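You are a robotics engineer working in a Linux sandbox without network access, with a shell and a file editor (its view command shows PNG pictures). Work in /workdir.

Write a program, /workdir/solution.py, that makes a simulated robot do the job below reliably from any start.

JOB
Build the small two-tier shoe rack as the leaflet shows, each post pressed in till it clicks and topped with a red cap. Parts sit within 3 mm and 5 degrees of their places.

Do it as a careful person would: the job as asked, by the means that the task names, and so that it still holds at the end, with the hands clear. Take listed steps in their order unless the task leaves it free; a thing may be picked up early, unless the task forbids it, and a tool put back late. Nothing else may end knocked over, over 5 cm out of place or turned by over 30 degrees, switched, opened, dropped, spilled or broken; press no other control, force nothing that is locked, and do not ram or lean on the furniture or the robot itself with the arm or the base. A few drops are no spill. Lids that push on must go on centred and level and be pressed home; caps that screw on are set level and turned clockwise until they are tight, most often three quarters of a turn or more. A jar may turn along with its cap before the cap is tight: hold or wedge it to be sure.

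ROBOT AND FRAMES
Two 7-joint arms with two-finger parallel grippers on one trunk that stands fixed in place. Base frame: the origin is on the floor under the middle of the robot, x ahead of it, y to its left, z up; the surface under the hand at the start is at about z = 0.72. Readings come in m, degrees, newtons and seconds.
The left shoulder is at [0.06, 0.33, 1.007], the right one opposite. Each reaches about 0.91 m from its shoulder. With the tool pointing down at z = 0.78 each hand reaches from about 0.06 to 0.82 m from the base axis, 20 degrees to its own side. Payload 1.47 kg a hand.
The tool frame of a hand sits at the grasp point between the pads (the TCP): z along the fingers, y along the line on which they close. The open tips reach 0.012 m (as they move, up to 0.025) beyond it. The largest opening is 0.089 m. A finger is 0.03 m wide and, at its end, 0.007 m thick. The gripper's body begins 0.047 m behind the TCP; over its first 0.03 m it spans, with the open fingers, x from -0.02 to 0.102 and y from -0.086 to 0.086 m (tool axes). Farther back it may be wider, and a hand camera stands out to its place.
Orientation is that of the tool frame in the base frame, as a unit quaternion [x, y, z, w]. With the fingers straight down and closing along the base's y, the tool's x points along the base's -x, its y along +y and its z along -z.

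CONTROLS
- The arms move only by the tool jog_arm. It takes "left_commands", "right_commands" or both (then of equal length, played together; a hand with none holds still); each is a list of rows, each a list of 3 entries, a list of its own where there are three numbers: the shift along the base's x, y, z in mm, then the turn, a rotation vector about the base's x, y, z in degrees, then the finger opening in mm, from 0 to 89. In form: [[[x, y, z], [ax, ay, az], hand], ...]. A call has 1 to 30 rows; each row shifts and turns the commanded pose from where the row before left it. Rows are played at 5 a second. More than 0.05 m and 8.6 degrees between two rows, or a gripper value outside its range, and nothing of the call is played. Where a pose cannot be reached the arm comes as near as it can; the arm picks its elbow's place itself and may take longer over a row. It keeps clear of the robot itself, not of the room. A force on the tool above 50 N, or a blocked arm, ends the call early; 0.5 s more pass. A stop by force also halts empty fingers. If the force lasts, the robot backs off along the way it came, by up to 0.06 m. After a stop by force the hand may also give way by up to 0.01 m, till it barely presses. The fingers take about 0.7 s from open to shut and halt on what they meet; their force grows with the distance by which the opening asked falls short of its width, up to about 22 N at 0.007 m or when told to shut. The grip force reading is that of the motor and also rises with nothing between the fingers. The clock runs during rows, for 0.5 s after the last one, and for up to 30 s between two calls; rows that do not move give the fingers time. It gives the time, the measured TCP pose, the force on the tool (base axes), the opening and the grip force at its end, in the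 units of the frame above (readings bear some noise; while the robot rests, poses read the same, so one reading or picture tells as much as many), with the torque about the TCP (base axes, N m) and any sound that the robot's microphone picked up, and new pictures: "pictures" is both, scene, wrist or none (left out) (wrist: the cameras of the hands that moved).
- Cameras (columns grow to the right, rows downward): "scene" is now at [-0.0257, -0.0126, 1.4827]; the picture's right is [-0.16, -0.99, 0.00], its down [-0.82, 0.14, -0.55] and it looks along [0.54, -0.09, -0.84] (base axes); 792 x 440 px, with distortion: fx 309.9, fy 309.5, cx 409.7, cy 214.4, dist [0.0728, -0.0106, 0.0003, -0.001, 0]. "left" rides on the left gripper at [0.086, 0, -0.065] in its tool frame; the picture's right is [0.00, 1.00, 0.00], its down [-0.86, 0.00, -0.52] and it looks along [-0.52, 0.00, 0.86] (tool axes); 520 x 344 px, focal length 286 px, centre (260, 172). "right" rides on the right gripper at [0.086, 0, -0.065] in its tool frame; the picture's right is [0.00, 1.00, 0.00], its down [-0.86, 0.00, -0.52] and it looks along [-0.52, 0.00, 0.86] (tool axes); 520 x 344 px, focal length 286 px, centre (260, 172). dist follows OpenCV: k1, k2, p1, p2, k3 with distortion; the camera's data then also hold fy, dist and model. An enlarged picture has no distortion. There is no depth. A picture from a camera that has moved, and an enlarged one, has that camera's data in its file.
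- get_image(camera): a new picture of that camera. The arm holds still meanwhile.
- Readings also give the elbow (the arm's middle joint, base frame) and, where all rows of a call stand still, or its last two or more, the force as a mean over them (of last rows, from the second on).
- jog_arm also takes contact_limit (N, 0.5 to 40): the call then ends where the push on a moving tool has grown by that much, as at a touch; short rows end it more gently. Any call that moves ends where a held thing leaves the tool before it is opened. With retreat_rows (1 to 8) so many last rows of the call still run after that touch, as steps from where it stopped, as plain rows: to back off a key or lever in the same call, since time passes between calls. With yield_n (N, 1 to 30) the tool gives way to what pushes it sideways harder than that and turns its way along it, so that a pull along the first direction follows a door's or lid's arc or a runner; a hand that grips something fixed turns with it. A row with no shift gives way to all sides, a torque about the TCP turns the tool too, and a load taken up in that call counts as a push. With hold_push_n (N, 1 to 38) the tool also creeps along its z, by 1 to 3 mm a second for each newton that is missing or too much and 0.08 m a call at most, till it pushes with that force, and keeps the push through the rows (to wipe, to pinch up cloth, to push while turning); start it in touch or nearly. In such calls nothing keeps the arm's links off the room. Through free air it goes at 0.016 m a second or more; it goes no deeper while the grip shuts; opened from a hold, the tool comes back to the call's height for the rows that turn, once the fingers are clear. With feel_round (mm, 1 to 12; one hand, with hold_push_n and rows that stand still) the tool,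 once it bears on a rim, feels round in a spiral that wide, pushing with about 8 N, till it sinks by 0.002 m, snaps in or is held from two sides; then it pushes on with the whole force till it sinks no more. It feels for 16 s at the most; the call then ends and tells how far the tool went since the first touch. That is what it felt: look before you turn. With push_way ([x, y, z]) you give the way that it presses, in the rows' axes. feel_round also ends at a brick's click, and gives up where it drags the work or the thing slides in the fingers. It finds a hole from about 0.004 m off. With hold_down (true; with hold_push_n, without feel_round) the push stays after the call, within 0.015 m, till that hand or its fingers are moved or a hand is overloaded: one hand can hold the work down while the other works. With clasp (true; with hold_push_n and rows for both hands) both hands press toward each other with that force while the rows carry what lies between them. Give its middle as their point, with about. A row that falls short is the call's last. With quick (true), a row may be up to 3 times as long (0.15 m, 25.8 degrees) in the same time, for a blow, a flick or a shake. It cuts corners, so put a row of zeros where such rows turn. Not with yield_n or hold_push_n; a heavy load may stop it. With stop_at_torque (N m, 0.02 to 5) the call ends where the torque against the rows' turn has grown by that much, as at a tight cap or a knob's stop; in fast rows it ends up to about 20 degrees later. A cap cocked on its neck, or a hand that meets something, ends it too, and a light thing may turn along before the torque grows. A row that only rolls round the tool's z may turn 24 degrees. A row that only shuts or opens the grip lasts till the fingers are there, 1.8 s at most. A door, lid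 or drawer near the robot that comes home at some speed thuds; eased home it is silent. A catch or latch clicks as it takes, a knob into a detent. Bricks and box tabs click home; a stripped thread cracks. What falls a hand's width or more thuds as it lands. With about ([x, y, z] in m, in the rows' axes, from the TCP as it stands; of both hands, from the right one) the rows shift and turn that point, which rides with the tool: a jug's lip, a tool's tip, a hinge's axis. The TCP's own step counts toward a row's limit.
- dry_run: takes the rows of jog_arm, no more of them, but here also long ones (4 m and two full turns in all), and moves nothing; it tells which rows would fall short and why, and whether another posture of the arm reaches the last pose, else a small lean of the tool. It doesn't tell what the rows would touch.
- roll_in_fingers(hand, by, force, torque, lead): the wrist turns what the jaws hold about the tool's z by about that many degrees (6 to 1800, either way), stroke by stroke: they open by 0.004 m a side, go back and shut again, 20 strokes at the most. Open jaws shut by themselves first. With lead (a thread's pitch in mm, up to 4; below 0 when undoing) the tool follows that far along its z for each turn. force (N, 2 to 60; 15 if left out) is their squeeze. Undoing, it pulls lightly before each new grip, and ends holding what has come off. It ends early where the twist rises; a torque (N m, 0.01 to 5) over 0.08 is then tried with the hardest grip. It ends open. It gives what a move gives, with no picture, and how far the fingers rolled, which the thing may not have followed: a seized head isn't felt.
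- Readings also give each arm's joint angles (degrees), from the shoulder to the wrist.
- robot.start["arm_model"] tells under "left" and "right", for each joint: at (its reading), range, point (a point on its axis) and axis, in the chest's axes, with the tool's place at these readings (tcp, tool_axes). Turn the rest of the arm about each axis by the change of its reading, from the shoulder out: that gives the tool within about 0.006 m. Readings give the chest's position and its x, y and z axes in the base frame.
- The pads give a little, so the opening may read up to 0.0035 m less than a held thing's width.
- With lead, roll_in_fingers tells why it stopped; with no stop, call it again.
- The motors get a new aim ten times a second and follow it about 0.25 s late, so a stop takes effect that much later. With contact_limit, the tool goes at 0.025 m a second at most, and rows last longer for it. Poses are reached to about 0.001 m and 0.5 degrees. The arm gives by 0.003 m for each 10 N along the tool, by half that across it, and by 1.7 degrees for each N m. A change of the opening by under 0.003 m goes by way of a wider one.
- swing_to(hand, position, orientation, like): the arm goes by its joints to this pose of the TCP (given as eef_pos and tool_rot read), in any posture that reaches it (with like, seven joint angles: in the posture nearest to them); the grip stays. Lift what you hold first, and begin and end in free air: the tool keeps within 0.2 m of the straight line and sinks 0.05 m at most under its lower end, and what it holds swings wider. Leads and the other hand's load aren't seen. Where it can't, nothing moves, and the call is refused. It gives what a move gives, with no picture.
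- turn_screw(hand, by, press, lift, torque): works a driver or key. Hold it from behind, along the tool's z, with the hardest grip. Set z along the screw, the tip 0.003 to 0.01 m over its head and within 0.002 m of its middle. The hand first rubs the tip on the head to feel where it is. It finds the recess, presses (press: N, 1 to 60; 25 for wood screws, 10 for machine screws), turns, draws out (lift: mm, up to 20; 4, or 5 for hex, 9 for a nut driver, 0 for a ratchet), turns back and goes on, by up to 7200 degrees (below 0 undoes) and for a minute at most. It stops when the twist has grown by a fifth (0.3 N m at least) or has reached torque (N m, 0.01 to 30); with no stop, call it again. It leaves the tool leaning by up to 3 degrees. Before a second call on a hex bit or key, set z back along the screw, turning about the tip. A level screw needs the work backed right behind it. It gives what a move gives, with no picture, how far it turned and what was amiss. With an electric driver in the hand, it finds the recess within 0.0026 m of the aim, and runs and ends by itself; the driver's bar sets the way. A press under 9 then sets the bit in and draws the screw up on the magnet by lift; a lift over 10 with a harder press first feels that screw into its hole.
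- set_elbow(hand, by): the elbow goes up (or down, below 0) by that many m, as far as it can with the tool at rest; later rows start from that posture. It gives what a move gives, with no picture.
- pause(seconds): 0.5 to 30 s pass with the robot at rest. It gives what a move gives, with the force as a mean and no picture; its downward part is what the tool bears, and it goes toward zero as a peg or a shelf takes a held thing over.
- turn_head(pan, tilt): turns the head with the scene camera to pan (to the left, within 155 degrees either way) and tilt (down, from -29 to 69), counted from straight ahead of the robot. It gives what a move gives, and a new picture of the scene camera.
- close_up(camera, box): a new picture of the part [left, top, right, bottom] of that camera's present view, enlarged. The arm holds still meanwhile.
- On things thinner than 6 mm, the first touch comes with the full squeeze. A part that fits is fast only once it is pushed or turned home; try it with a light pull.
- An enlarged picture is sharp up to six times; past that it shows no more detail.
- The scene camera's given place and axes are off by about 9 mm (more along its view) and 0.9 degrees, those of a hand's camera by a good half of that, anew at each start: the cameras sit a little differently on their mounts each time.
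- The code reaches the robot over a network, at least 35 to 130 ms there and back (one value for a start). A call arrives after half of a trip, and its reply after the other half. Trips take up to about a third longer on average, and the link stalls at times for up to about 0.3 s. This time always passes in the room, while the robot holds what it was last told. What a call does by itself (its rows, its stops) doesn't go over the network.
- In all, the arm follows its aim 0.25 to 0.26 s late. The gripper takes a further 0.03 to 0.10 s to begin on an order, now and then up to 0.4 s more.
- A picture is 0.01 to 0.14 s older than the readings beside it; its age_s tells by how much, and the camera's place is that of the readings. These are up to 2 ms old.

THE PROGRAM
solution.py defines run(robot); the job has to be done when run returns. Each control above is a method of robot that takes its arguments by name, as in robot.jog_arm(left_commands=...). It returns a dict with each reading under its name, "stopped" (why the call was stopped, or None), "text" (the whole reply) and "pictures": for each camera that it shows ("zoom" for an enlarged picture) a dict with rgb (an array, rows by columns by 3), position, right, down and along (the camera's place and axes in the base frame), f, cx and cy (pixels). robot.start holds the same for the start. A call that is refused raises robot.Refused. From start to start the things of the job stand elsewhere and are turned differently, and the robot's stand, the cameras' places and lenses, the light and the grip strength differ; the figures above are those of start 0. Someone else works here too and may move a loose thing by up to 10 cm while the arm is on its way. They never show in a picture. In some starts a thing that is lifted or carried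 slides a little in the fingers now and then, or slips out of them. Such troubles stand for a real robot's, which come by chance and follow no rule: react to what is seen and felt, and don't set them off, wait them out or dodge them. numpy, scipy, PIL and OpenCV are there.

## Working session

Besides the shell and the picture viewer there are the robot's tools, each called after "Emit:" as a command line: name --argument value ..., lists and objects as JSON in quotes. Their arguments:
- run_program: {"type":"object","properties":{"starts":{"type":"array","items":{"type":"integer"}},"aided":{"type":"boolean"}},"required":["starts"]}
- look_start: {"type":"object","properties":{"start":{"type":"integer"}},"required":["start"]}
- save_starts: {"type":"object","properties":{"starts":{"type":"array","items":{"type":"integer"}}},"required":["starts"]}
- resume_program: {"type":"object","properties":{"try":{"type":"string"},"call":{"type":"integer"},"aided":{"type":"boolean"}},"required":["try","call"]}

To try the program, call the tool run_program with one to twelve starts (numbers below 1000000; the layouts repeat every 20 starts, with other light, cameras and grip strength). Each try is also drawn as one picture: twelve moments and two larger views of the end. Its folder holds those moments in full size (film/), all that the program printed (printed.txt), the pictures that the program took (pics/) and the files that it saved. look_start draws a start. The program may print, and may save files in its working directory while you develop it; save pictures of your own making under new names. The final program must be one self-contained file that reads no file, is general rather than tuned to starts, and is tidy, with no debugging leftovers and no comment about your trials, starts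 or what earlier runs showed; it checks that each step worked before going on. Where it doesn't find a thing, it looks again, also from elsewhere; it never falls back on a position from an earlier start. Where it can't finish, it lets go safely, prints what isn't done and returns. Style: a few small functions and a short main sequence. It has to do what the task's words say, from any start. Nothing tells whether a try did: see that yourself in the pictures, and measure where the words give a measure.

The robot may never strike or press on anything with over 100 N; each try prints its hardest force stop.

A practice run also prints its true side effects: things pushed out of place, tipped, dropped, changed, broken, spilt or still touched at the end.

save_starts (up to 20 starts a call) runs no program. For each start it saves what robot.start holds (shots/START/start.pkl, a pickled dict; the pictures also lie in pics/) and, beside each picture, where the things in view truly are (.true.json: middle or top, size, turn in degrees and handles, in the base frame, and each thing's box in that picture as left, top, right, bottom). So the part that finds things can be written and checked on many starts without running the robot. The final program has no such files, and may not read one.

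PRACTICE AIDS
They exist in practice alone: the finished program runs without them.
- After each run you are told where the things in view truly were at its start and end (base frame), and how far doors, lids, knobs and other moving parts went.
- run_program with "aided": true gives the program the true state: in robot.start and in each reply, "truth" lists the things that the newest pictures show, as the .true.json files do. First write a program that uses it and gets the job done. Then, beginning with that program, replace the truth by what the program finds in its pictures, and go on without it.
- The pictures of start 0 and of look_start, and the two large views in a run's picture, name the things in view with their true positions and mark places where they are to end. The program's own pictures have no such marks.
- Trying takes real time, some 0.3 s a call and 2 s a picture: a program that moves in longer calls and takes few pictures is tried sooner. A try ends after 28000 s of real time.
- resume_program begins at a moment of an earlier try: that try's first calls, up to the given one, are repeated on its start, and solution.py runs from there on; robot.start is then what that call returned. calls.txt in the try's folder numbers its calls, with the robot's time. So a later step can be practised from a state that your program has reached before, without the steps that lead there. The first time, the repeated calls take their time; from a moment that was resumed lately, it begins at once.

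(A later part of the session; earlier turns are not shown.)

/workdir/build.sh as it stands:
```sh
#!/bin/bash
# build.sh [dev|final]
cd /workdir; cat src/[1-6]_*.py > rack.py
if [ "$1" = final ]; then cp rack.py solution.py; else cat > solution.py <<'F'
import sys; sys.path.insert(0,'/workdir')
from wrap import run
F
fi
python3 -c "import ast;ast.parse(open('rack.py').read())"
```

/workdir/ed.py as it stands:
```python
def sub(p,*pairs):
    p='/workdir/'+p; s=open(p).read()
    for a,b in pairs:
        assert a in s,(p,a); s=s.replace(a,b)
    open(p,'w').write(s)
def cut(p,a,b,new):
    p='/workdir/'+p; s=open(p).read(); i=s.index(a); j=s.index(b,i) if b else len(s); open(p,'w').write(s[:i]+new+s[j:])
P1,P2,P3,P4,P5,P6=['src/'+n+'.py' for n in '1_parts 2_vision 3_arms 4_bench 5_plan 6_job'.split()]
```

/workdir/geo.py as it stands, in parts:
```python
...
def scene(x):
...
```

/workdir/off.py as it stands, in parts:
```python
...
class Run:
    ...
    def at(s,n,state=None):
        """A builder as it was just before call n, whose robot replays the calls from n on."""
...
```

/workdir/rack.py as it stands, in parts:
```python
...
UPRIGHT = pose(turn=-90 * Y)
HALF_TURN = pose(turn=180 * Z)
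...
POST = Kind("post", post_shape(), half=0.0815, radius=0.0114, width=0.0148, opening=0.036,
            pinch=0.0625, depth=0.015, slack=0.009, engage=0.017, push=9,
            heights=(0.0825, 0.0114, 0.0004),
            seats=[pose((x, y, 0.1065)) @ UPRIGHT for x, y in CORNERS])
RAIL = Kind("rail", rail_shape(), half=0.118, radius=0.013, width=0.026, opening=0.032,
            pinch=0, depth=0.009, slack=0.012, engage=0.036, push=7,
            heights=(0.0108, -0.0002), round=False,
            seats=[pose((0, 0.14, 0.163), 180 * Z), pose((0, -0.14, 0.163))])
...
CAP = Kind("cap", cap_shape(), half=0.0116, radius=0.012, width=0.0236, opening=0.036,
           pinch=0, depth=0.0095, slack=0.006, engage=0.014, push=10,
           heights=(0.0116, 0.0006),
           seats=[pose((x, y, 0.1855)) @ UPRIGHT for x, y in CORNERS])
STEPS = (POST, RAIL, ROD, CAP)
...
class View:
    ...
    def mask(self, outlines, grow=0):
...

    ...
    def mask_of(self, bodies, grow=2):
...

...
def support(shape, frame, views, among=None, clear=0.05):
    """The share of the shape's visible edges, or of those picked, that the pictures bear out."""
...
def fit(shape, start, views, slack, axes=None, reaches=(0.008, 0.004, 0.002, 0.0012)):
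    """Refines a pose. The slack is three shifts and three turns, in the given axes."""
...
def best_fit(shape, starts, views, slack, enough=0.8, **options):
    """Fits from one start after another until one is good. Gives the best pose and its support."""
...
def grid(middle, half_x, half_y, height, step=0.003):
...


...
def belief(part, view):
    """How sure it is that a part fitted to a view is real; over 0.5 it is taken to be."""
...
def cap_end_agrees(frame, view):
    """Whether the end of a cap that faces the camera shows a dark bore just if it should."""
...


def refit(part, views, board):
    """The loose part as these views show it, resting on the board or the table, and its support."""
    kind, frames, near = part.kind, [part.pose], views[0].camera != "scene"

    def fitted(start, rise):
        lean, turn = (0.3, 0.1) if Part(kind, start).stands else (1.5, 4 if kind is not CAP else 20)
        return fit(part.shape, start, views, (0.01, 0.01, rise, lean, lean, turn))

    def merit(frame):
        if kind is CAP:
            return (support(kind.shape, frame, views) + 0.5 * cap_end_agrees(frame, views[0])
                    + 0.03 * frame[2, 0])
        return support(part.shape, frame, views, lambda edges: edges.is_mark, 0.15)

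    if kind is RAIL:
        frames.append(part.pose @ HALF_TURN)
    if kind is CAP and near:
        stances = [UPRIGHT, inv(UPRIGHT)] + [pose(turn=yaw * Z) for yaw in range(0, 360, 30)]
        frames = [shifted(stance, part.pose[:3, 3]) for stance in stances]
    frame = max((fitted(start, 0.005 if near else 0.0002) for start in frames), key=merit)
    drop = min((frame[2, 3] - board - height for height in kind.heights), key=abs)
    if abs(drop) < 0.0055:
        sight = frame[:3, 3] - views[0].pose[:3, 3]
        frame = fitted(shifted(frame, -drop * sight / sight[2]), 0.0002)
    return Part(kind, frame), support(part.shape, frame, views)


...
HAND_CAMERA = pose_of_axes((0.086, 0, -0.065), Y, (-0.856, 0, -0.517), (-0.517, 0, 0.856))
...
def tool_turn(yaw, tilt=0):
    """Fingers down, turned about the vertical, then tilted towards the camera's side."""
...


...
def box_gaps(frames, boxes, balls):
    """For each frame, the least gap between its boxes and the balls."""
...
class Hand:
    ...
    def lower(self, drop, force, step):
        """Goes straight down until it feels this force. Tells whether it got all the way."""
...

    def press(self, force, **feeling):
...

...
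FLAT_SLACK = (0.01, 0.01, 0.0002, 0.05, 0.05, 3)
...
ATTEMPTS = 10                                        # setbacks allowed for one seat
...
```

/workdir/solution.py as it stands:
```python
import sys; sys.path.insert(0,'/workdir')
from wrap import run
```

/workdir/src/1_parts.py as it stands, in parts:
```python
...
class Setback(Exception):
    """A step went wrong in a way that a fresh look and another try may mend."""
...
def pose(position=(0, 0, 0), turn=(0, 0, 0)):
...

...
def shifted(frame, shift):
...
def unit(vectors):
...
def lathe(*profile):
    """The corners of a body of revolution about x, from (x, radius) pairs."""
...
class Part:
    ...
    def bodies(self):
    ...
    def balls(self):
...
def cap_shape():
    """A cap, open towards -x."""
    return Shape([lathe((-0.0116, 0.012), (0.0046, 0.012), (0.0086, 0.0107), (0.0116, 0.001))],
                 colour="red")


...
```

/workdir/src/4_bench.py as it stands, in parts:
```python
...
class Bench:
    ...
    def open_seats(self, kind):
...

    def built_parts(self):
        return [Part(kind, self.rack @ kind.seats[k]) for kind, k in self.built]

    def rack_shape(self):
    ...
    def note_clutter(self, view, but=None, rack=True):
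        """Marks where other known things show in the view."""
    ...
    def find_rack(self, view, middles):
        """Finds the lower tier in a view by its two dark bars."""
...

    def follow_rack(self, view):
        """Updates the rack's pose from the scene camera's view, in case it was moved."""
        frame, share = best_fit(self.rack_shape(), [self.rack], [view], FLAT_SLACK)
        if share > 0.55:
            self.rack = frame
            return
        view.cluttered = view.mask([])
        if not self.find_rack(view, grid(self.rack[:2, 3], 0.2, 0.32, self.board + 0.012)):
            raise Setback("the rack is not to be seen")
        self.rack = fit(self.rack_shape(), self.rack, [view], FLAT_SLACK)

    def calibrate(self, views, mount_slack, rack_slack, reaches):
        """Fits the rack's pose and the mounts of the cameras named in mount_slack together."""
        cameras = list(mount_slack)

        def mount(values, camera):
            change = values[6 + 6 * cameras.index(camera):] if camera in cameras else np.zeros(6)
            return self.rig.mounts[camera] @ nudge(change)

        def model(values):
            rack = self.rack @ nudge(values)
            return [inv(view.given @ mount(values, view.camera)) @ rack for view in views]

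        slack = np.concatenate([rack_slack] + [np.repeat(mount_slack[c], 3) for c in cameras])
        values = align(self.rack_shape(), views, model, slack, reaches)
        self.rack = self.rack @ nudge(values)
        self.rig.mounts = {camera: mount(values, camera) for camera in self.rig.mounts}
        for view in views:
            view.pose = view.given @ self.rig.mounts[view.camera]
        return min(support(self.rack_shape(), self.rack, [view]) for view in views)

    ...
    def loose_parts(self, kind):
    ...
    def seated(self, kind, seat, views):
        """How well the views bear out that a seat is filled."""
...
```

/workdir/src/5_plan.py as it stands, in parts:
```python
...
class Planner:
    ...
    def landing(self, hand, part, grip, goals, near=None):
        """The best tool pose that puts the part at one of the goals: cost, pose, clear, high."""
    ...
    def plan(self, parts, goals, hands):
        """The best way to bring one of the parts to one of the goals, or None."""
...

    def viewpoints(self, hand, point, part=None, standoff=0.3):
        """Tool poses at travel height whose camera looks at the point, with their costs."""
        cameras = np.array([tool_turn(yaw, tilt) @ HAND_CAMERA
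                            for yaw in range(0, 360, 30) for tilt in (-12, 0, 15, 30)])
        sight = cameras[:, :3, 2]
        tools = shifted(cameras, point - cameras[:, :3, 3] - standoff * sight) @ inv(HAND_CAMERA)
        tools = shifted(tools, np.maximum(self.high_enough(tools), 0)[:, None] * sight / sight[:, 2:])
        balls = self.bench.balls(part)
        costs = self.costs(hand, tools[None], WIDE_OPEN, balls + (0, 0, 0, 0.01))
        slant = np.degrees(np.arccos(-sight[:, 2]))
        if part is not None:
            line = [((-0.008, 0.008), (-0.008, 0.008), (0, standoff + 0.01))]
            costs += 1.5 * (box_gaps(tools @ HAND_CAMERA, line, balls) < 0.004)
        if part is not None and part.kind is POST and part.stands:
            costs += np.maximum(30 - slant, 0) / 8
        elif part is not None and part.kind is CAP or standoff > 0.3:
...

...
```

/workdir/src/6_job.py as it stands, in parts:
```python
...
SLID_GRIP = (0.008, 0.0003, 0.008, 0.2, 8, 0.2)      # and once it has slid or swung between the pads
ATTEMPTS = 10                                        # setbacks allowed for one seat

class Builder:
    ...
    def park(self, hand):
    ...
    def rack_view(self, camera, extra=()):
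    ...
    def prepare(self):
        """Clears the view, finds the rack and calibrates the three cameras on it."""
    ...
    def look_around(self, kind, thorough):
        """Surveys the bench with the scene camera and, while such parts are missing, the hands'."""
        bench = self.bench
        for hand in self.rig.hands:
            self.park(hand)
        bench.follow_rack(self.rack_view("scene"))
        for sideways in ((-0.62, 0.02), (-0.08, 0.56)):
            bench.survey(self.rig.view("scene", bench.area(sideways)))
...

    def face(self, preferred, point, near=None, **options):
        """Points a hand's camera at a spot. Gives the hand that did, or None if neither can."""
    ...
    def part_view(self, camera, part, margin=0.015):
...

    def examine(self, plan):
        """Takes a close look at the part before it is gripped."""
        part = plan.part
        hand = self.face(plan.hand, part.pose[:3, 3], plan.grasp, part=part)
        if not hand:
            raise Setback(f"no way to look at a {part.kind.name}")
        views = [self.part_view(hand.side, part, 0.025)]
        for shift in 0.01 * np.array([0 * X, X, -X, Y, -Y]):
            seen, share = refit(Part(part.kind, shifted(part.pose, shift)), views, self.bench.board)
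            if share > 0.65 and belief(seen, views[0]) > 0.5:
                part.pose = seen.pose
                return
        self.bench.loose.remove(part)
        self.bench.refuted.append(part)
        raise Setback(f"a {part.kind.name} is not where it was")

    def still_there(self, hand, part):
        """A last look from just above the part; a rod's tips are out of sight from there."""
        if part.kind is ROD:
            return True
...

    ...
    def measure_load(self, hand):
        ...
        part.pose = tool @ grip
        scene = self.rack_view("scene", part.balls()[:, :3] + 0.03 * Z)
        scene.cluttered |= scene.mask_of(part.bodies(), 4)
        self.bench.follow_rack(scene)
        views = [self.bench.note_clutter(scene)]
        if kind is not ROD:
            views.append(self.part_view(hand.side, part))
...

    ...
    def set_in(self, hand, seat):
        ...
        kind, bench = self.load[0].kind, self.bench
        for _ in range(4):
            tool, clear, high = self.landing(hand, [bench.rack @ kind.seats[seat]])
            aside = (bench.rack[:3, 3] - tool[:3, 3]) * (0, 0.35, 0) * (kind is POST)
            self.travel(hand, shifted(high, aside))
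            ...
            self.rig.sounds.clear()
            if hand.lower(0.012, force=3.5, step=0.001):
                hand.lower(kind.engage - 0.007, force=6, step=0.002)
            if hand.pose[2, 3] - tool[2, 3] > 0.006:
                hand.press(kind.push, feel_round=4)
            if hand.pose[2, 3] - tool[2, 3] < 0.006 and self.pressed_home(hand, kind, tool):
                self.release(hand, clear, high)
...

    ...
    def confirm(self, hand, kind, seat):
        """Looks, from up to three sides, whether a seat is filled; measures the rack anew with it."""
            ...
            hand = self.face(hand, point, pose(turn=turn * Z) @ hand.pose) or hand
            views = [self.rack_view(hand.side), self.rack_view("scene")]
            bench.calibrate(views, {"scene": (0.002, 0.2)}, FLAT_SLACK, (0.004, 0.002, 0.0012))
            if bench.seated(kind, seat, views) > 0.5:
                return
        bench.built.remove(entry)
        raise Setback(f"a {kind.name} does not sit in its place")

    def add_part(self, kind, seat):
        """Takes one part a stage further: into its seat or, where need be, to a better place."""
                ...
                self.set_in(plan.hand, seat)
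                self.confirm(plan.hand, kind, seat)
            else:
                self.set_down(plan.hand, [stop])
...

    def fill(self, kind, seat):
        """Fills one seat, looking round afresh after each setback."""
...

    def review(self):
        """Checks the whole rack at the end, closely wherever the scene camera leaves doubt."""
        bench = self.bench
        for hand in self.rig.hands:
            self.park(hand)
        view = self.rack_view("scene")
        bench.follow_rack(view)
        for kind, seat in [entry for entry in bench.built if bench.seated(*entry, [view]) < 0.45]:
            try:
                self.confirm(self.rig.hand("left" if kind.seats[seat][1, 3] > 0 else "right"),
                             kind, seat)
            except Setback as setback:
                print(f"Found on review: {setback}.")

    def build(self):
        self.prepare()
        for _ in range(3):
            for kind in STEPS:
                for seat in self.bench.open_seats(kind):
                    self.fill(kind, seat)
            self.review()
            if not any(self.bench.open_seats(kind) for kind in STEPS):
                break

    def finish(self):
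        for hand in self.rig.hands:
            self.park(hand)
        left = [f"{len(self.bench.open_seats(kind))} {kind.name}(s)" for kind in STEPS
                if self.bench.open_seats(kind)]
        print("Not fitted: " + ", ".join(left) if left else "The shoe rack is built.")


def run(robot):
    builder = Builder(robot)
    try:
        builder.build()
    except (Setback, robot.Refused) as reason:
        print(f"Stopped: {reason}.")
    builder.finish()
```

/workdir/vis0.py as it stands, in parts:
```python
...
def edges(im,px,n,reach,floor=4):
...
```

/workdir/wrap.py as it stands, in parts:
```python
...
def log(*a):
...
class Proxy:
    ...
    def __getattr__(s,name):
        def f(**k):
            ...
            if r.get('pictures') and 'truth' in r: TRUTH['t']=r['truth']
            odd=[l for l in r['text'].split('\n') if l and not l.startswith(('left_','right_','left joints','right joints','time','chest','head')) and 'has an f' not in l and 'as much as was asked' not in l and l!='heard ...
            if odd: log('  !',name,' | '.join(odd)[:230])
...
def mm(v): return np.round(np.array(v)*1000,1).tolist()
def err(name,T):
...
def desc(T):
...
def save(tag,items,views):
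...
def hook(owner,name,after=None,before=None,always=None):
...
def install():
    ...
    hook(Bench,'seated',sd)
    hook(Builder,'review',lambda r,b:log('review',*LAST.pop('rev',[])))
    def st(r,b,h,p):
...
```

View /workdir/m.jpg

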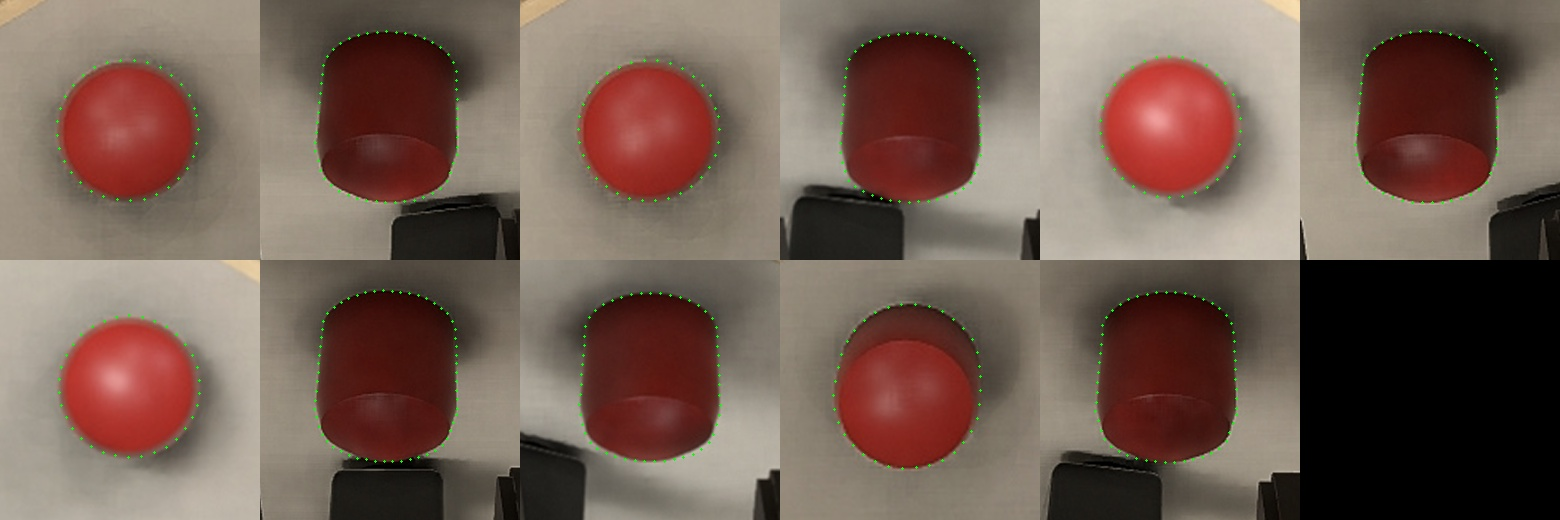

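```bash
cd /workdir && cat > e1.py <<'E'
from ed import *
sub(P1,('lathe((-0.0116, 0.012), (0.0046, 0.012), (0.0086, 0.0107), (0.0116, 0.001))','lathe((-0.0116, 0.0119), (0.0046, 0.0117), (0.0084, 0.0103), (0.0113, 0.001))'))
cut(P2,'def refit(',None,'''def refit(part, views, board):
    """The loose part as these views show it, and its support. It takes two to tell its height."""
    kind, frames, stereo = part.kind, [part.pose], len(views) > 1

    def fitted(start, rise):
        lean, turn = (0.3, 0.1) if Part(kind, start).stands else (1.5, 4 if kind is not CAP else 20)
        return fit(part.shape, start, views, (0.01, 0.01, rise, lean, lean, turn))

    def merit(frame):
        if kind is CAP:
            return (support(kind.shape, frame, views) + 0.03 * frame[2, 0]
                    + 0.25 * sum(cap_end_agrees(frame, view) for view in views))
        return support(part.shape, frame, views, lambda edges: edges.is_mark, 0.15)

    if kind is RAIL:
        frames.append(part.pose @ HALF_TURN)
    if kind is CAP and stereo:
        stances = [UPRIGHT, inv(UPRIGHT)] + [pose(turn=yaw * Z) for yaw in range(0, 360, 30)]
        frames = [shifted(stance, part.pose[:3, 3]) for stance in stances]
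    frame = max((fitted(start, 0.01 if stereo else 0.0002) for start in frames), key=merit)
    drop = min((frame[2, 3] - board - height for height in kind.heights), key=abs)
    if stereo and abs(drop) < 0.002:
        frame = fitted(shifted(frame, -drop * Z), 0.0002)
    return Part(kind, frame), support(part.shape, frame, views)
''')
cut(P4,'    def follow_rack','    def calibrate','''    def follow_rack(self, views):
        """Updates the rack's pose, in case it was moved. The first view is the scene camera's."""
        starts = [self.rack @ pose((x, y, 0)) for x, y in product((0, 0.012, -0.012), repeat=2)]
        frame, share = best_fit(self.rack_shape(), starts, views, FLAT_SLACK)
        if share > 0.55:
            self.rack = frame
            return share
        views[0].cluttered = views[0].mask([])
        if not self.find_rack(views[0], grid(self.rack[:2, 3], 0.2, 0.32, self.board + 0.012)):
            raise Setback("the rack is not to be seen")
        self.rack = fit(self.rack_shape(), self.rack, views, FLAT_SLACK)
        return support(self.rack_shape(), self.rack, views)

''')
sub(P4,('''    def built_parts(self):''','''    def next_seat(self):
        """The first open seat in the leaflet's order, as (kind, index), or None."""
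        return next(((kind, k) for kind in STEPS for k in self.open_seats(kind)), None)

    def built_parts(self):'''))
sub(P5,('def viewpoints(self, hand, point, part=None, standoff=0.3):','def viewpoints(self, hand, point, part=None, standoff=0.3, unlike=()):'),
('''        if part is not None:
            line = [((-0.008, 0.008), (-0.008, 0.008), (0, standoff + 0.01))]
            costs += 1.5 * (box_gaps(tools @ HAND_CAMERA, line, balls) < 0.004)
''','''        for view in unlike:
            costs += 4 * (sight @ unit(point - view.pose[:3, 3]) > 0.92)
        for weight, length in ((1, standoff + 0.01), (0.5, 0.5)) if part is not None else ():
            line = [((-0.008, 0.008), (-0.008, 0.008), (0, length))]
            costs += weight * (box_gaps(tools @ HAND_CAMERA, line, balls) < 0.004)
'''))
cut(P6,'    def examine','    def still_there','''    def examine(self, plan):
        """Takes a close look at the part from two sides before it is gripped."""
        part, hand, views = plan.part, plan.hand, []
        for _ in range(2):
            hand = self.face(hand, part.pose[:3, 3], plan.grasp, part=part, unlike=views)
            if not hand:
                raise Setback(f"no way to look at a {part.kind.name}")
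            views.append(self.part_view(hand.side, part, 0.025))
        sight = part.pose[:3, 3] - self.rig.pictures["scene"]["position"]
        for shift in 0.011 * np.array([0 * X, -sight / sight[2], sight / sight[2], X, -X, Y, -Y]):
            seen, share = refit(Part(part.kind, shifted(part.pose, shift)), views, self.bench.board)
            if share > 0.65 and max(belief(seen, view) for view in views) > 0.5:
                part.pose = seen.pose
                return
        self.bench.loose.remove(part)
        self.bench.refuted.append(part)
        raise Setback(f"a {part.kind.name} is not where it was")

''')
sub(P6,('''        scene = self.rack_view("scene", part.balls()[:, :3] + 0.03 * Z)
        scene.cluttered |= scene.mask_of(part.bodies(), 4)
        self.bench.follow_rack(scene)
        views = [self.bench.note_clutter(scene)]
''','''        views = [self.rack_view("scene", part.balls()[:, :3] + 0.03 * Z), self.rack_view(hand.side)]
        for view in views:
            view.cluttered |= view.mask_of(part.bodies(), 4)
        self.bench.follow_rack(views)
        views = [self.bench.note_clutter(views[0])]
'''),
('''        for hand in self.rig.hands:
            self.park(hand)
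        bench.follow_rack(self.rack_view("scene"))
        for sideways''','''        for hand in self.rig.hands:
            self.park(hand)
        for sideways'''),
('''        for _ in range(4):
            tool, clear, high = self.landing(hand, [bench.rack @ kind.seats[seat]])
''','''        in_sight = tool_turn(180) if kind is CAP else None  # the gripper then hides it least
        for attempt in range(4):
            tool, clear, high = self.landing(hand, [bench.rack @ kind.seats[seat]], in_sight)
'''),
('''            if hand.lower(0.012, force=3.5, step=0.001):
                hand.lower(kind.engage - 0.007, force=6, step=0.002)
            if hand.pose[2, 3] - tool[2, 3] > 0.006:
                hand.press(kind.push, feel_round=4)
''','''            if hand.lower(0.012, force=kind.push - 2, step=0.001):
                hand.lower(kind.engage - 0.007, force=kind.push - 1, step=0.002)
            if hand.pose[2, 3] - tool[2, 3] > 0.006:
                hand.press(kind.push)
            if hand.pose[2, 3] - tool[2, 3] > 0.006 and attempt > 0:
                hand.press(kind.push, feel_round=3)
'''),
('''            views = [self.rack_view(hand.side), self.rack_view("scene")]
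            bench.calibrate(views, {"scene": (0.002, 0.2)}, FLAT_SLACK, (0.004, 0.002, 0.0012))
''','''            views = [self.rack_view("scene"), self.rack_view(hand.side)]
            if bench.follow_rack(views) > 0.8:
                bench.calibrate(views, {"scene": (0.001, 0.1)}, FLAT_SLACK, (0.002, 0.0012))
'''),
('''            if bench.seated(kind, seat, views) > 0.5:
                return
        bench.built.remove(entry)
        raise Setback(f"a {kind.name} does not sit in its place")
''','''            if bench.seated(kind, seat, views) > 0.5:
                return True
        bench.built.remove(entry)
        return False
'''),
('''                self.confirm(plan.hand, kind, seat)
''','''                if not self.confirm(plan.hand, kind, seat):
                    raise Setback(f"a {kind.name} does not sit in its place")
'''),('ATTEMPTS = 10 ','ATTEMPTS = 8  '))
cut(P6,'    def fill','    def finish','''    def review(self):
        """Checks the record of what is built, closely wherever the scene camera disagrees."""
        bench = self.bench
        for hand in self.rig.hands:
            self.park(hand)
        views = [self.rack_view("scene")]
        bench.follow_rack(views)
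        for kind, seat in bench.built + [bench.next_seat()] * bool(bench.next_seat()):
            if (bench.seated(kind, seat, views) > 0.45) != ((kind, seat) in bench.built):
                self.confirm(self.rig.hand("left" if kind.seats[seat][1, 3] > 0 else "right"),
                             kind, seat)

    def fill(self, kind, seat):
        """Works at one seat for as long as it is the next, looking round after each setback."""
        setbacks, stale = 0, seat == 0 or not self.bench.loose_parts(kind)
        while self.bench.next_seat() == (kind, seat):
            self.planner.variety = min(0.3 * setbacks, 1.5)
            try:
                if stale:
                    self.review()
                    if self.bench.next_seat() != (kind, seat):
                        return
                    self.look_around(kind, thorough=kind is POST or setbacks > 1)
                stale = False
                self.add_part(kind, seat)
            except Setback as setback:
                print(f"Trying again: {setback}.")
                setbacks, stale = setbacks + 1, True
                if setbacks > ATTEMPTS:
                    raise

    def build(self):
        self.prepare()
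        for _ in range(2 * sum(len(kind.seats) for kind in STEPS)):
            if not self.bench.next_seat():
                self.review()
            if not self.bench.next_seat():
                return
            self.fill(*self.bench.next_seat())

''')
sub('wrap.py',("    hook(Builder,'review',lambda r,b:log('review',*LAST.pop('rev',[])))","    hook(Builder,'review',lambda r,b:log('review',*[x for x in LAST.pop('rev',[]) if float(x[2:])<.7]))\n    def fr(r,b,views):\n        e=err('tier',b.rack)\n        if r<.75 or (e and max(map(abs,eval(e.split(']')[0][3:]+']')[:2]))>1.6): log('  follow',f'{r:.2f}',e); save('fol',[(b.rack_shape(),b.rack)],views)\n    hook(Bench,'follow_rack',fr)\n    hook(Hand,'press',lambda r,h,f,**k:LAST.get('z',0)-h.pose[2,3]>.003 and log('    pressed on',mm(LAST['z']-h.pose[2,3]),k),lambda h,f,**k:LAST.update(z=h.pose[2,3]))"),
("and l!='heard: snap']","and l!='heard: snap' and 'since the first touch' not in l]"))
open('/workdir/lg.sh','w').write('''#!/bin/bash
# lg.sh run [all]: the log without the routine lines
cd /workdir; python3 - "$@" <<'F'
import sys,re,glob
for d in sorted(glob.glob('runs/'+sys.argv[1]+'*' if '_' not in sys.argv[1] else 'runs/'+sys.argv[1])):
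    print('==',d); L=open(d+'/log.txt').read().split('\\n'); out=[]
    lo,hi=(int(sys.argv[2]),int(sys.argv[3])) if len(sys.argv)>3 else (0,-1)
    for l in L:
        if not l.strip(): continue
        try: n=int(l.split()[0])
        except ValueError: out.append(l); continue
        full=lo<=n<=hi
        if hi>0 and not full: continue
        if re.search(r'survey \\w+ missing',l) or re.search(r'review$',l): continue
        if not full:
            e=re.search(r'err\\[([^]]*)\\]',l); e=max(abs(float(x)) for x in e.group(1).split(',')) if e else 0
            f=lambda k:float(re.search(k+r' ([0-9.]+)',l).group(1)) if re.search(k+r' ([0-9.]+)',l) else 1
            if 'PICK' in l and e<1.5 and f('look')>.7 and 'via' not in l: last=l; continue
            if 'picked' in l and f('last')>.6: continue
            if ' held ' in l and e<1.7 and max(float(x) for x in l.split('held')[1].split('slid')[0].split())>.7 and max(abs(float(x)) for x in re.search(r'slid \\[([^]]*)\\]',l).group(1).split(','))<2.5: continue
            if ' set ' in l and e<2 and f('conf')>.65 and max(abs(float(x)) for x in re.search(r'rack \\[([^]]*)\\]',l).group(1).split(','))<3: continue
            if 'short' in l and max(abs(float(x)) for x in re.search(r'\\[([^]]*)\\]',l).group(1).split(','))<8: continue
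            if 'survey' in l and n<42 or ' cal ' in l and e<1 and f('cal')>.8: continue
        out.append(re.sub(r' J\\[.*','',l) if 'short' not in l else l)
    print('\\n'.join(re.sub(r'\\s+',' ',x.replace(', ',','))[:150] for x in out[:int(sys.argv[4]) if len(sys.argv)>4 else 45]))
F
''')
E
python3 e1.py && chmod +x lg.sh && ./build.sh dev && cat > t7.py <<'E'
from off import *
R=Run('010_start5'); b=R.at(207,207); vs=[R.view(208,b),R.view(207,b)]
print([v.camera for v in vs]); t=time.time(); print(b.bench.follow_rack(vs),desc(b.bench.rack),err('tier',b.bench.rack),time.time()-t)
R=Run('010_start1'); b=R.at(190,190); vs=[R.view(191,b),R.view(190,b)]
print(b.bench.follow_rack(vs),desc(b.bench.rack),err('tier',b.bench.rack),b.bench.built); b.bench.seated(RAIL,0,vs)
R=Run('010_start0'); b=R.at(449,449); vs=[R.view(449,b),R.view(532)]
for d in (0,.011):
  t=time.time(); p,s=refit(Part(CAP,pose((.304+d,.107,.7426))@UPRIGHT),vs,.731); print(mm(p.pose[:3,3]),desc(p.pose),s,time.time()-t)
E
python3 t7.py; ./lg.sh 010_start0 | head -5
```

```text
['scene', 'right']
207    0   follow 0.86 err[-6.5, -0.2, -0.4]
0.85777384 [514, 21, 731] az-2.1 el-0 err[-6.5, -0.2, -0.4] 0.11658000946044922
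190    0   follow 0.80 err[-4.1, 10.5, 0.0]
0.79884887 [466, 131, 731] az-0.1 el-0 err[-4.1, 10.5, 0.0] [(Kind(name='post', shape=Shape(pieces=[array([[-8.15000000e-02,  5.40000000e-03,  0.00000000e+00],
       [-8.15000000e-02,  5.21599946e-03,  1.39762284e-03],
       [-8.15000000e-02,  4.67653718e-03,  2.70000000e-03],
       [-8.15000000e-02,  3.81837662e-03,  3.81837662e-03],
       [-8.15000000e-02,  2.70000000e-03,  4.67653718e-03],
       [-8.15000000e-02,  1.39762284e-03,  5.21599946e-03],
       [-8.15000000e-02,  3.30654636e-19,  5.40000000e-03],
       [-8.15000000e-02, -1.39762284e-03,  5.21599946e-03],
       [-8.15000000e-02, -2.70000000e-03,  4.67653718e-03],
       [-8.15000000e-02, -3.81837662e-03,  3.81837662e-03],
       [-8.15000000e-02, -4.67653718e-03,  2.70000000e-03],
       [-8.15000000e-02, -5.21599946e-03,  1.39762284e-03],
       [-8.15000000e-02, -5.40000000e-03,  6.61309272e-19],
       [-8.15000000e-02, -5.21599946e-03, -1.39762284e-03],
       [-8.15000000e-02, -4.67653718e-03, -2.70000000e-03],
       [-8.15000000e-02, -3.81837662e-03, -3.81837662e-03],
       [-8.15000000e-02, -2.70000000e-03, -4.67653718e-03],
       [-8.15000000e-02, -1.39762284e-03, -5.21599946e-03],
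       [-8.15000000e-02, -9.91963907e-19, -5.40000000e-03],
       [-8.15000000e-02,  1.39762284e-03, -5.21599946e-03],
       [-8.15000000e-02,  2.70000000e-03, -4.67653718e-03],
       [-8.15000000e-02,  3.81837662e-03, -3.81837662e-03],
       [-8.15000000e-02,  4.67653718e-03, -2.70000000e-03],
       [-8.15000000e-02,  5.21599946e-03, -1.39762284e-03],
       [-7.95000000e-02,  7.40000000e-03,  0.00000000e+00],
       [-7.95000000e-02,  7.14785111e-03,  1.91526093e-03],
       [-7.95000000e-02,  6.40858799e-03,  3.70000000e-03],
       [-7.95000000e-02,  5.23259018e-03,  5.23259018e-03],
       [-7.95000000e-02,  3.70000000e-03,  6.40858799e-03],
       [-7.95000000e-02,  1.91526093e-03,  7.14785111e-03],
       [-7.95000000e-02,  4.53119316e-19,  7.40000000e-03],
       [-7.95000000e-02, -1.91526093e-03,  7.14785111e-03],
       [-7.95000000e-02, -3.70000000e-03,  6.40858799e-03],
       [-7.95000000e-02, -5.23259018e-03,  5.23259018e-03],
       [-7.95000000e-02, -6.40858799e-03,  3.70000000e-03],
       [-7.95000000e-02, -7.14785111e-03,  1.91526093e-03],
       [-7.95000000e-02, -7.40000000e-03,  9.06238631e-19],
       [-7.95000000e-02, -7.14785111e-03, -1.91526093e-03],
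       [-7.95000000e-02, -6.40858799e-03, -3.70000000e-03],
       [-7.95000000e-02, -5.23259018e-03, -5.23259018e-03],
       [-7.95000000e-02, -3.70000000e-03, -6.40858799e-03],
       [-7.95000000e-02, -1.91526093e-03, -7.14785111e-03],
       [-7.95000000e-02, -1.35935795e-18, -7.40000000e-03],
       [-7.95000000e-02,  1.91526093e-03, -7.14785111e-03],
       [-7.95000000e-02,  3.70000000e-03, -6.40858799e-03],
       [-7.95000000e-02,  5.23259018e-03, -5.23259018e-03],
       [-7.95000000e-02,  6.40858799e-03, -3.70000000e-03],
       [-7.95000000e-02,  7.14785111e-03, -1.91526093e-03],
       [-6.45000000e-02,  7.40000000e-03,  0.00000000e+00],
       [-6.45000000e-02,  7.14785111e-03,  1.91526093e-03],
       [-6.45000000e-02,  6.40858799e-03,  3.70000000e-03],
       [-6.45000000e-02,  5.23259018e-03,  5.23259018e-03],
       [-6.45000000e-02,  3.70000000e-03,  6.40858799e-03],
       [-6.45000000e-02,  1.91526093e-03,  7.14785111e-03],
       [-6.45000000e-02,  4.53119316e-19,  7.40000000e-03],
       [-6.45000000e-02, -1.91526093e-03,  7.14785111e-03],
       [-6.45000000e-02, -3.70000000e-03,  6.40858799e-03],
       [-6.45000000e-02, -5.23259018e-03,  5.23259018e-03],
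       [-6.45000000e-02, -6.40858799e-03,  3.70000000e-03],
       [-6.45000000e-02, -7.14785111e-03,  1.91526093e-03],
       [-6.45000000e-02, -7.40000000e-03,  9.06238631e-19],
       [-6.45000000e-02, -7.14785111e-03, -1.91526093e-03],
       [-6.45000000e-02, -6.40858799e-03, -3.70000000e-03],
       [-6.45000000e-02, -5.23259018e-03, -5.23259018e-03],
       [-6.45000000e-02, -3.70000000e-03, -6.40858799e-03],
       [-6.45000000e-02, -1.91526093e-03, -7.14785111e-03],
       [-6.45000000e-02, -1.35935795e-18, -7.40000000e-03],
       [-6.45000000e-02,  1.91526093e-03, -7.14785111e-03],
       [-6.45000000e-02,  3.70000000e-03, -6.40858799e-03],
       [-6.45000000e-02,  5.23259018e-03, -5.23259018e-03],
       [-6.45000000e-02,  6.40858799e-03, -3.70000000e-03],
       [-6.45000000e-02,  7.14785111e-03, -1.91526093e-03]]), array([[-6.45000000e-02,  1.14000000e-02,  0.00000000e+00],
       [-6.45000000e-02,  1.10115544e-02,  2.95053711e-03],
       [-6.45000000e-02,  9.87268960e-03,  5.70000000e-03],
       [-6.45000000e-02,  8.06101731e-03,  8.06101731e-03],
       [-6.45000000e-02,  5.70000000e-03,  9.87268960e-03],
       [-6.45000000e-02,  2.95053711e-03,  1.10115544e-02],
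       [-6.45000000e-02,  6.98048676e-19,  1.14000000e-02],
       [-6.45000000e-02, -2.95053711e-03,  1.10115544e-02],
       [-6.45000000e-02, -5.70000000e-03,  9.87268960e-03],
       [-6.45000000e-02, -8.06101731e-03,  8.06101731e-03],
       [-6.45000000e-02, -9.87268960e-03,  5.70000000e-03],
       [-6.45000000e-02, -1.10115544e-02,  2.95053711e-03],
       [-6.45000000e-02, -1.14000000e-02,  1.39609735e-18],
       [-6.45000000e-02, -1.10115544e-02, -2.95053711e-03],
       [-6.45000000e-02, -9.87268960e-03, -5.70000000e-03],
       [-6.45000000e-02, -8.06101731e-03, -8.06101731e-03],
       [-6.45000000e-02, -5.70000000e-03, -9.87268960e-03],
       [-6.45000000e-02, -2.95053711e-03, -1.10115544e-02],
       [-6.45000000e-02, -2.09414603e-18, -1.14000000e-02],
       [-6.45000000e-02,  2.95053711e-03, -1.10115544e-02],
       [-6.45000000e-02,  5.70000000e-03, -9.87268960e-03],
       [-6.45000000e-02,  8.06101731e-03, -8.06101731e-03],
       [-6.45000000e-02,  9.87268960e-03, -5.70000000e-03],
       [-6.45000000e-02,  1.10115544e-02, -2.95053711e-03],
       [-6.15000000e-02,  1.14000000e-02,  0.00000000e+00],
       [-6.15000000e-02,  1.10115544e-02,  2.95053711e-03],
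       [-6.15000000e-02,  9.87268960e-03,  5.70000000e-03],
       [-6.15000000e-02,  8.06101731e-03,  8.06101731e-03],
       [-6.15000000e-02,  5.70000000e-03,  9.87268960e-03],
       [-6.15000000e-02,  2.95053711e-03,  1.10115544e-02],
       [-6.15000000e-02,  6.98048676e-19,  1.14000000e-02],
       [-6.15000000e-02, -2.95053711e-03,  1.10115544e-02],
       [-6.15000000e-02, -5.70000000e-03,  9.87268960e-03],
       [-6.15000000e-02, -8.06101731e-03,  8.06101731e-03],
       [-6.15000000e-02, -9.87268960e-03,  5.70000000e-03],
       [-6.15000000e-02, -1.10115544e-02,  2.95053711e-03],
       [-6.15000000e-02, -1.14000000e-02,  1.39609735e-18],
       [-6.15000000e-02, -1.10115544e-02, -2.95053711e-03],
       [-6.15000000e-02, -9.87268960e-03, -5.70000000e-03],
       [-6.15000000e-02, -8.06101731e-03, -8.06101731e-03],
       [-6.15000000e-02, -5.70000000e-03, -9.87268960e-03],
       [-6.15000000e-02, -2.95053711e-03, -1.10115544e-02],
       [-6.15000000e-02, -2.09414603e-18, -1.14000000e-02],
       [-6.15000000e-02,  2.95053711e-03, -1.10115544e-02],
       [-6.15000000e-02,  5.70000000e-03, -9.87268960e-03],
       [-6.15000000e-02,  8.06101731e-03, -8.06101731e-03],
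       [-6.15000000e-02,  9.87268960e-03, -5.70000000e-03],
       [-6.15000000e-02,  1.10115544e-02, -2.95053711e-03],
       [-5.30000000e-02,  9.60000000e-03,  0.00000000e+00],
       [-5.30000000e-02,  9.27288793e-03,  2.48466283e-03],
       [-5.30000000e-02,  8.31384388e-03,  4.80000000e-03],
       [-5.30000000e-02,  6.78822510e-03,  6.78822510e-03],
       [-5.30000000e-02,  4.80000000e-03,  8.31384388e-03],
       [-5.30000000e-02,  2.48466283e-03,  9.27288793e-03],
       [-5.30000000e-02,  5.87830464e-19,  9.60000000e-03],
       [-5.30000000e-02, -2.48466283e-03,  9.27288793e-03],
       [-5.30000000e-02, -4.80000000e-03,  8.31384388e-03],
       [-5.30000000e-02, -6.78822510e-03,  6.78822510e-03],
       [-5.30000000e-02, -8.31384388e-03,  4.80000000e-03],
       [-5.30000000e-02, -9.27288793e-03,  2.48466283e-03],
       [-5.30000000e-02, -9.60000000e-03,  1.17566093e-18],
       [-5.30000000e-02, -9.27288793e-03, -2.48466283e-03],
       [-5.30000000e-02, -8.31384388e-03, -4.80000000e-03],
       [-5.30000000e-02, -6.78822510e-03, -6.78822510e-03],
       [-5.30000000e-02, -4.80000000e-03, -8.31384388e-03],
       [-5.30000000e-02, -2.48466283e-03, -9.27288793e-03],
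       [-5.30000000e-02, -1.76349139e-18, -9.60000000e-03],
       [-5.30000000e-02,  2.48466283e-03, -9.27288793e-03],
       [-5.30000000e-02,  4.80000000e-03, -8.31384388e-03],
       [-5.30000000e-02,  6.78822510e-03, -6.78822510e-03],
       [-5.30000000e-02,  8.31384388e-03, -4.80000000e-03],
       [-5.30000000e-02,  9.27288793e-03, -2.48466283e-03]]), array([[-5.30000000e-02,  9.60000000e-03,  0.00000000e+00],
       [-5.30000000e-02,  9.27288793e-03,  2.48466283e-03],
       [-5.30000000e-02,  8.31384388e-03,  4.80000000e-03],
       [-5.30000000e-02,  6.78822510e-03,  6.78822510e-03],
       [-5.30000000e-02,  4.80000000e-03,  8.31384388e-03],
       [-5.30000000e-02,  2.48466283e-03,  9.27288793e-03],
       [-5.30000000e-02,  5.87830464e-19,  9.60000000e-03],
       [-5.30000000e-02, -2.48466283e-03,  9.27288793e-03],
       [-5.30000000e-02, -4.80000000e-03,  8.31384388e-03],
       [-5.30000000e-02, -6.78822510e-03,  6.78822510e-03],
       [-5.30000000e-02, -8.31384388e-03,  4.80000000e-03],
       [-5.30000000e-02, -9.27288793e-03,  2.48466283e-03],
       [-5.30000000e-02, -9.60000000e-03,  1.17566093e-18],
       [-5.30000000e-02, -9.27288793e-03, -2.48466283e-03],
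       [-5.30000000e-02, -8.31384388e-03, -4.80000000e-03],
       [-5.30000000e-02, -6.78822510e-03, -6.78822510e-03],
       [-5.30000000e-02, -4.80000000e-03, -8.31384388e-03],
       [-5.30000000e-02, -2.48466283e-03, -9.27288793e-03],
       [-5.30000000e-02, -1.76349139e-18, -9.60000000e-03],
       [-5.30000000e-02,  2.48466283e-03, -9.27288793e-03],
       [-5.30000000e-02,  4.80000000e-03, -8.31384388e-03],
       [-5.30000000e-02,  6.78822510e-03, -6.78822510e-03],
       [-5.30000000e-02,  8.31384388e-03, -4.80000000e-03],
       [-5.30000000e-02,  9.27288793e-03, -2.48466283e-03],
       [ 4.05000000e-02,  9.60000000e-03,  0.00000000e+00],
       [ 4.05000000e-02,  9.27288793e-03,  2.48466283e-03],
       [ 4.05000000e-02,  8.31384388e-03,  4.80000000e-03],
       [ 4.05000000e-02,  6.78822510e-03,  6.78822510e-03],
       [ 4.05000000e-02,  4.80000000e-03,  8.31384388e-03],
       [ 4.05000000e-02,  2.48466283e-03,  9.27288793e-03],
       [ 4.05000000e-02,  5.87830464e-19,  9.60000000e-03],
       [ 4.05000000e-02, -2.48466283e-03,  9.27288793e-03],
       [ 4.05000000e-02, -4.80000000e-03,  8.31384388e-03],
       [ 4.05000000e-02, -6.78822510e-03,  6.78822510e-03],
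       [ 4.05000000e-02, -8.31384388e-03,  4.80000000e-03],
       [ 4.05000000e-02, -9.27288793e-03,  2.48466283e-03],
       [ 4.05000000e-02, -9.60000000e-03,  1.17566093e-18],
       [ 4.05000000e-02, -9.27288793e-03, -2.48466283e-03],
       [ 4.05000000e-02, -8.31384388e-03, -4.80000000e-03],
       [ 4.05000000e-02, -6.78822510e-03, -6.78822510e-03],
       [ 4.05000000e-02, -4.80000000e-03, -8.31384388e-03],
       [ 4.05000000e-02, -2.48466283e-03, -9.27288793e-03],
       [ 4.05000000e-02, -1.76349139e-18, -9.60000000e-03],
       [ 4.05000000e-02,  2.48466283e-03, -9.27288793e-03],
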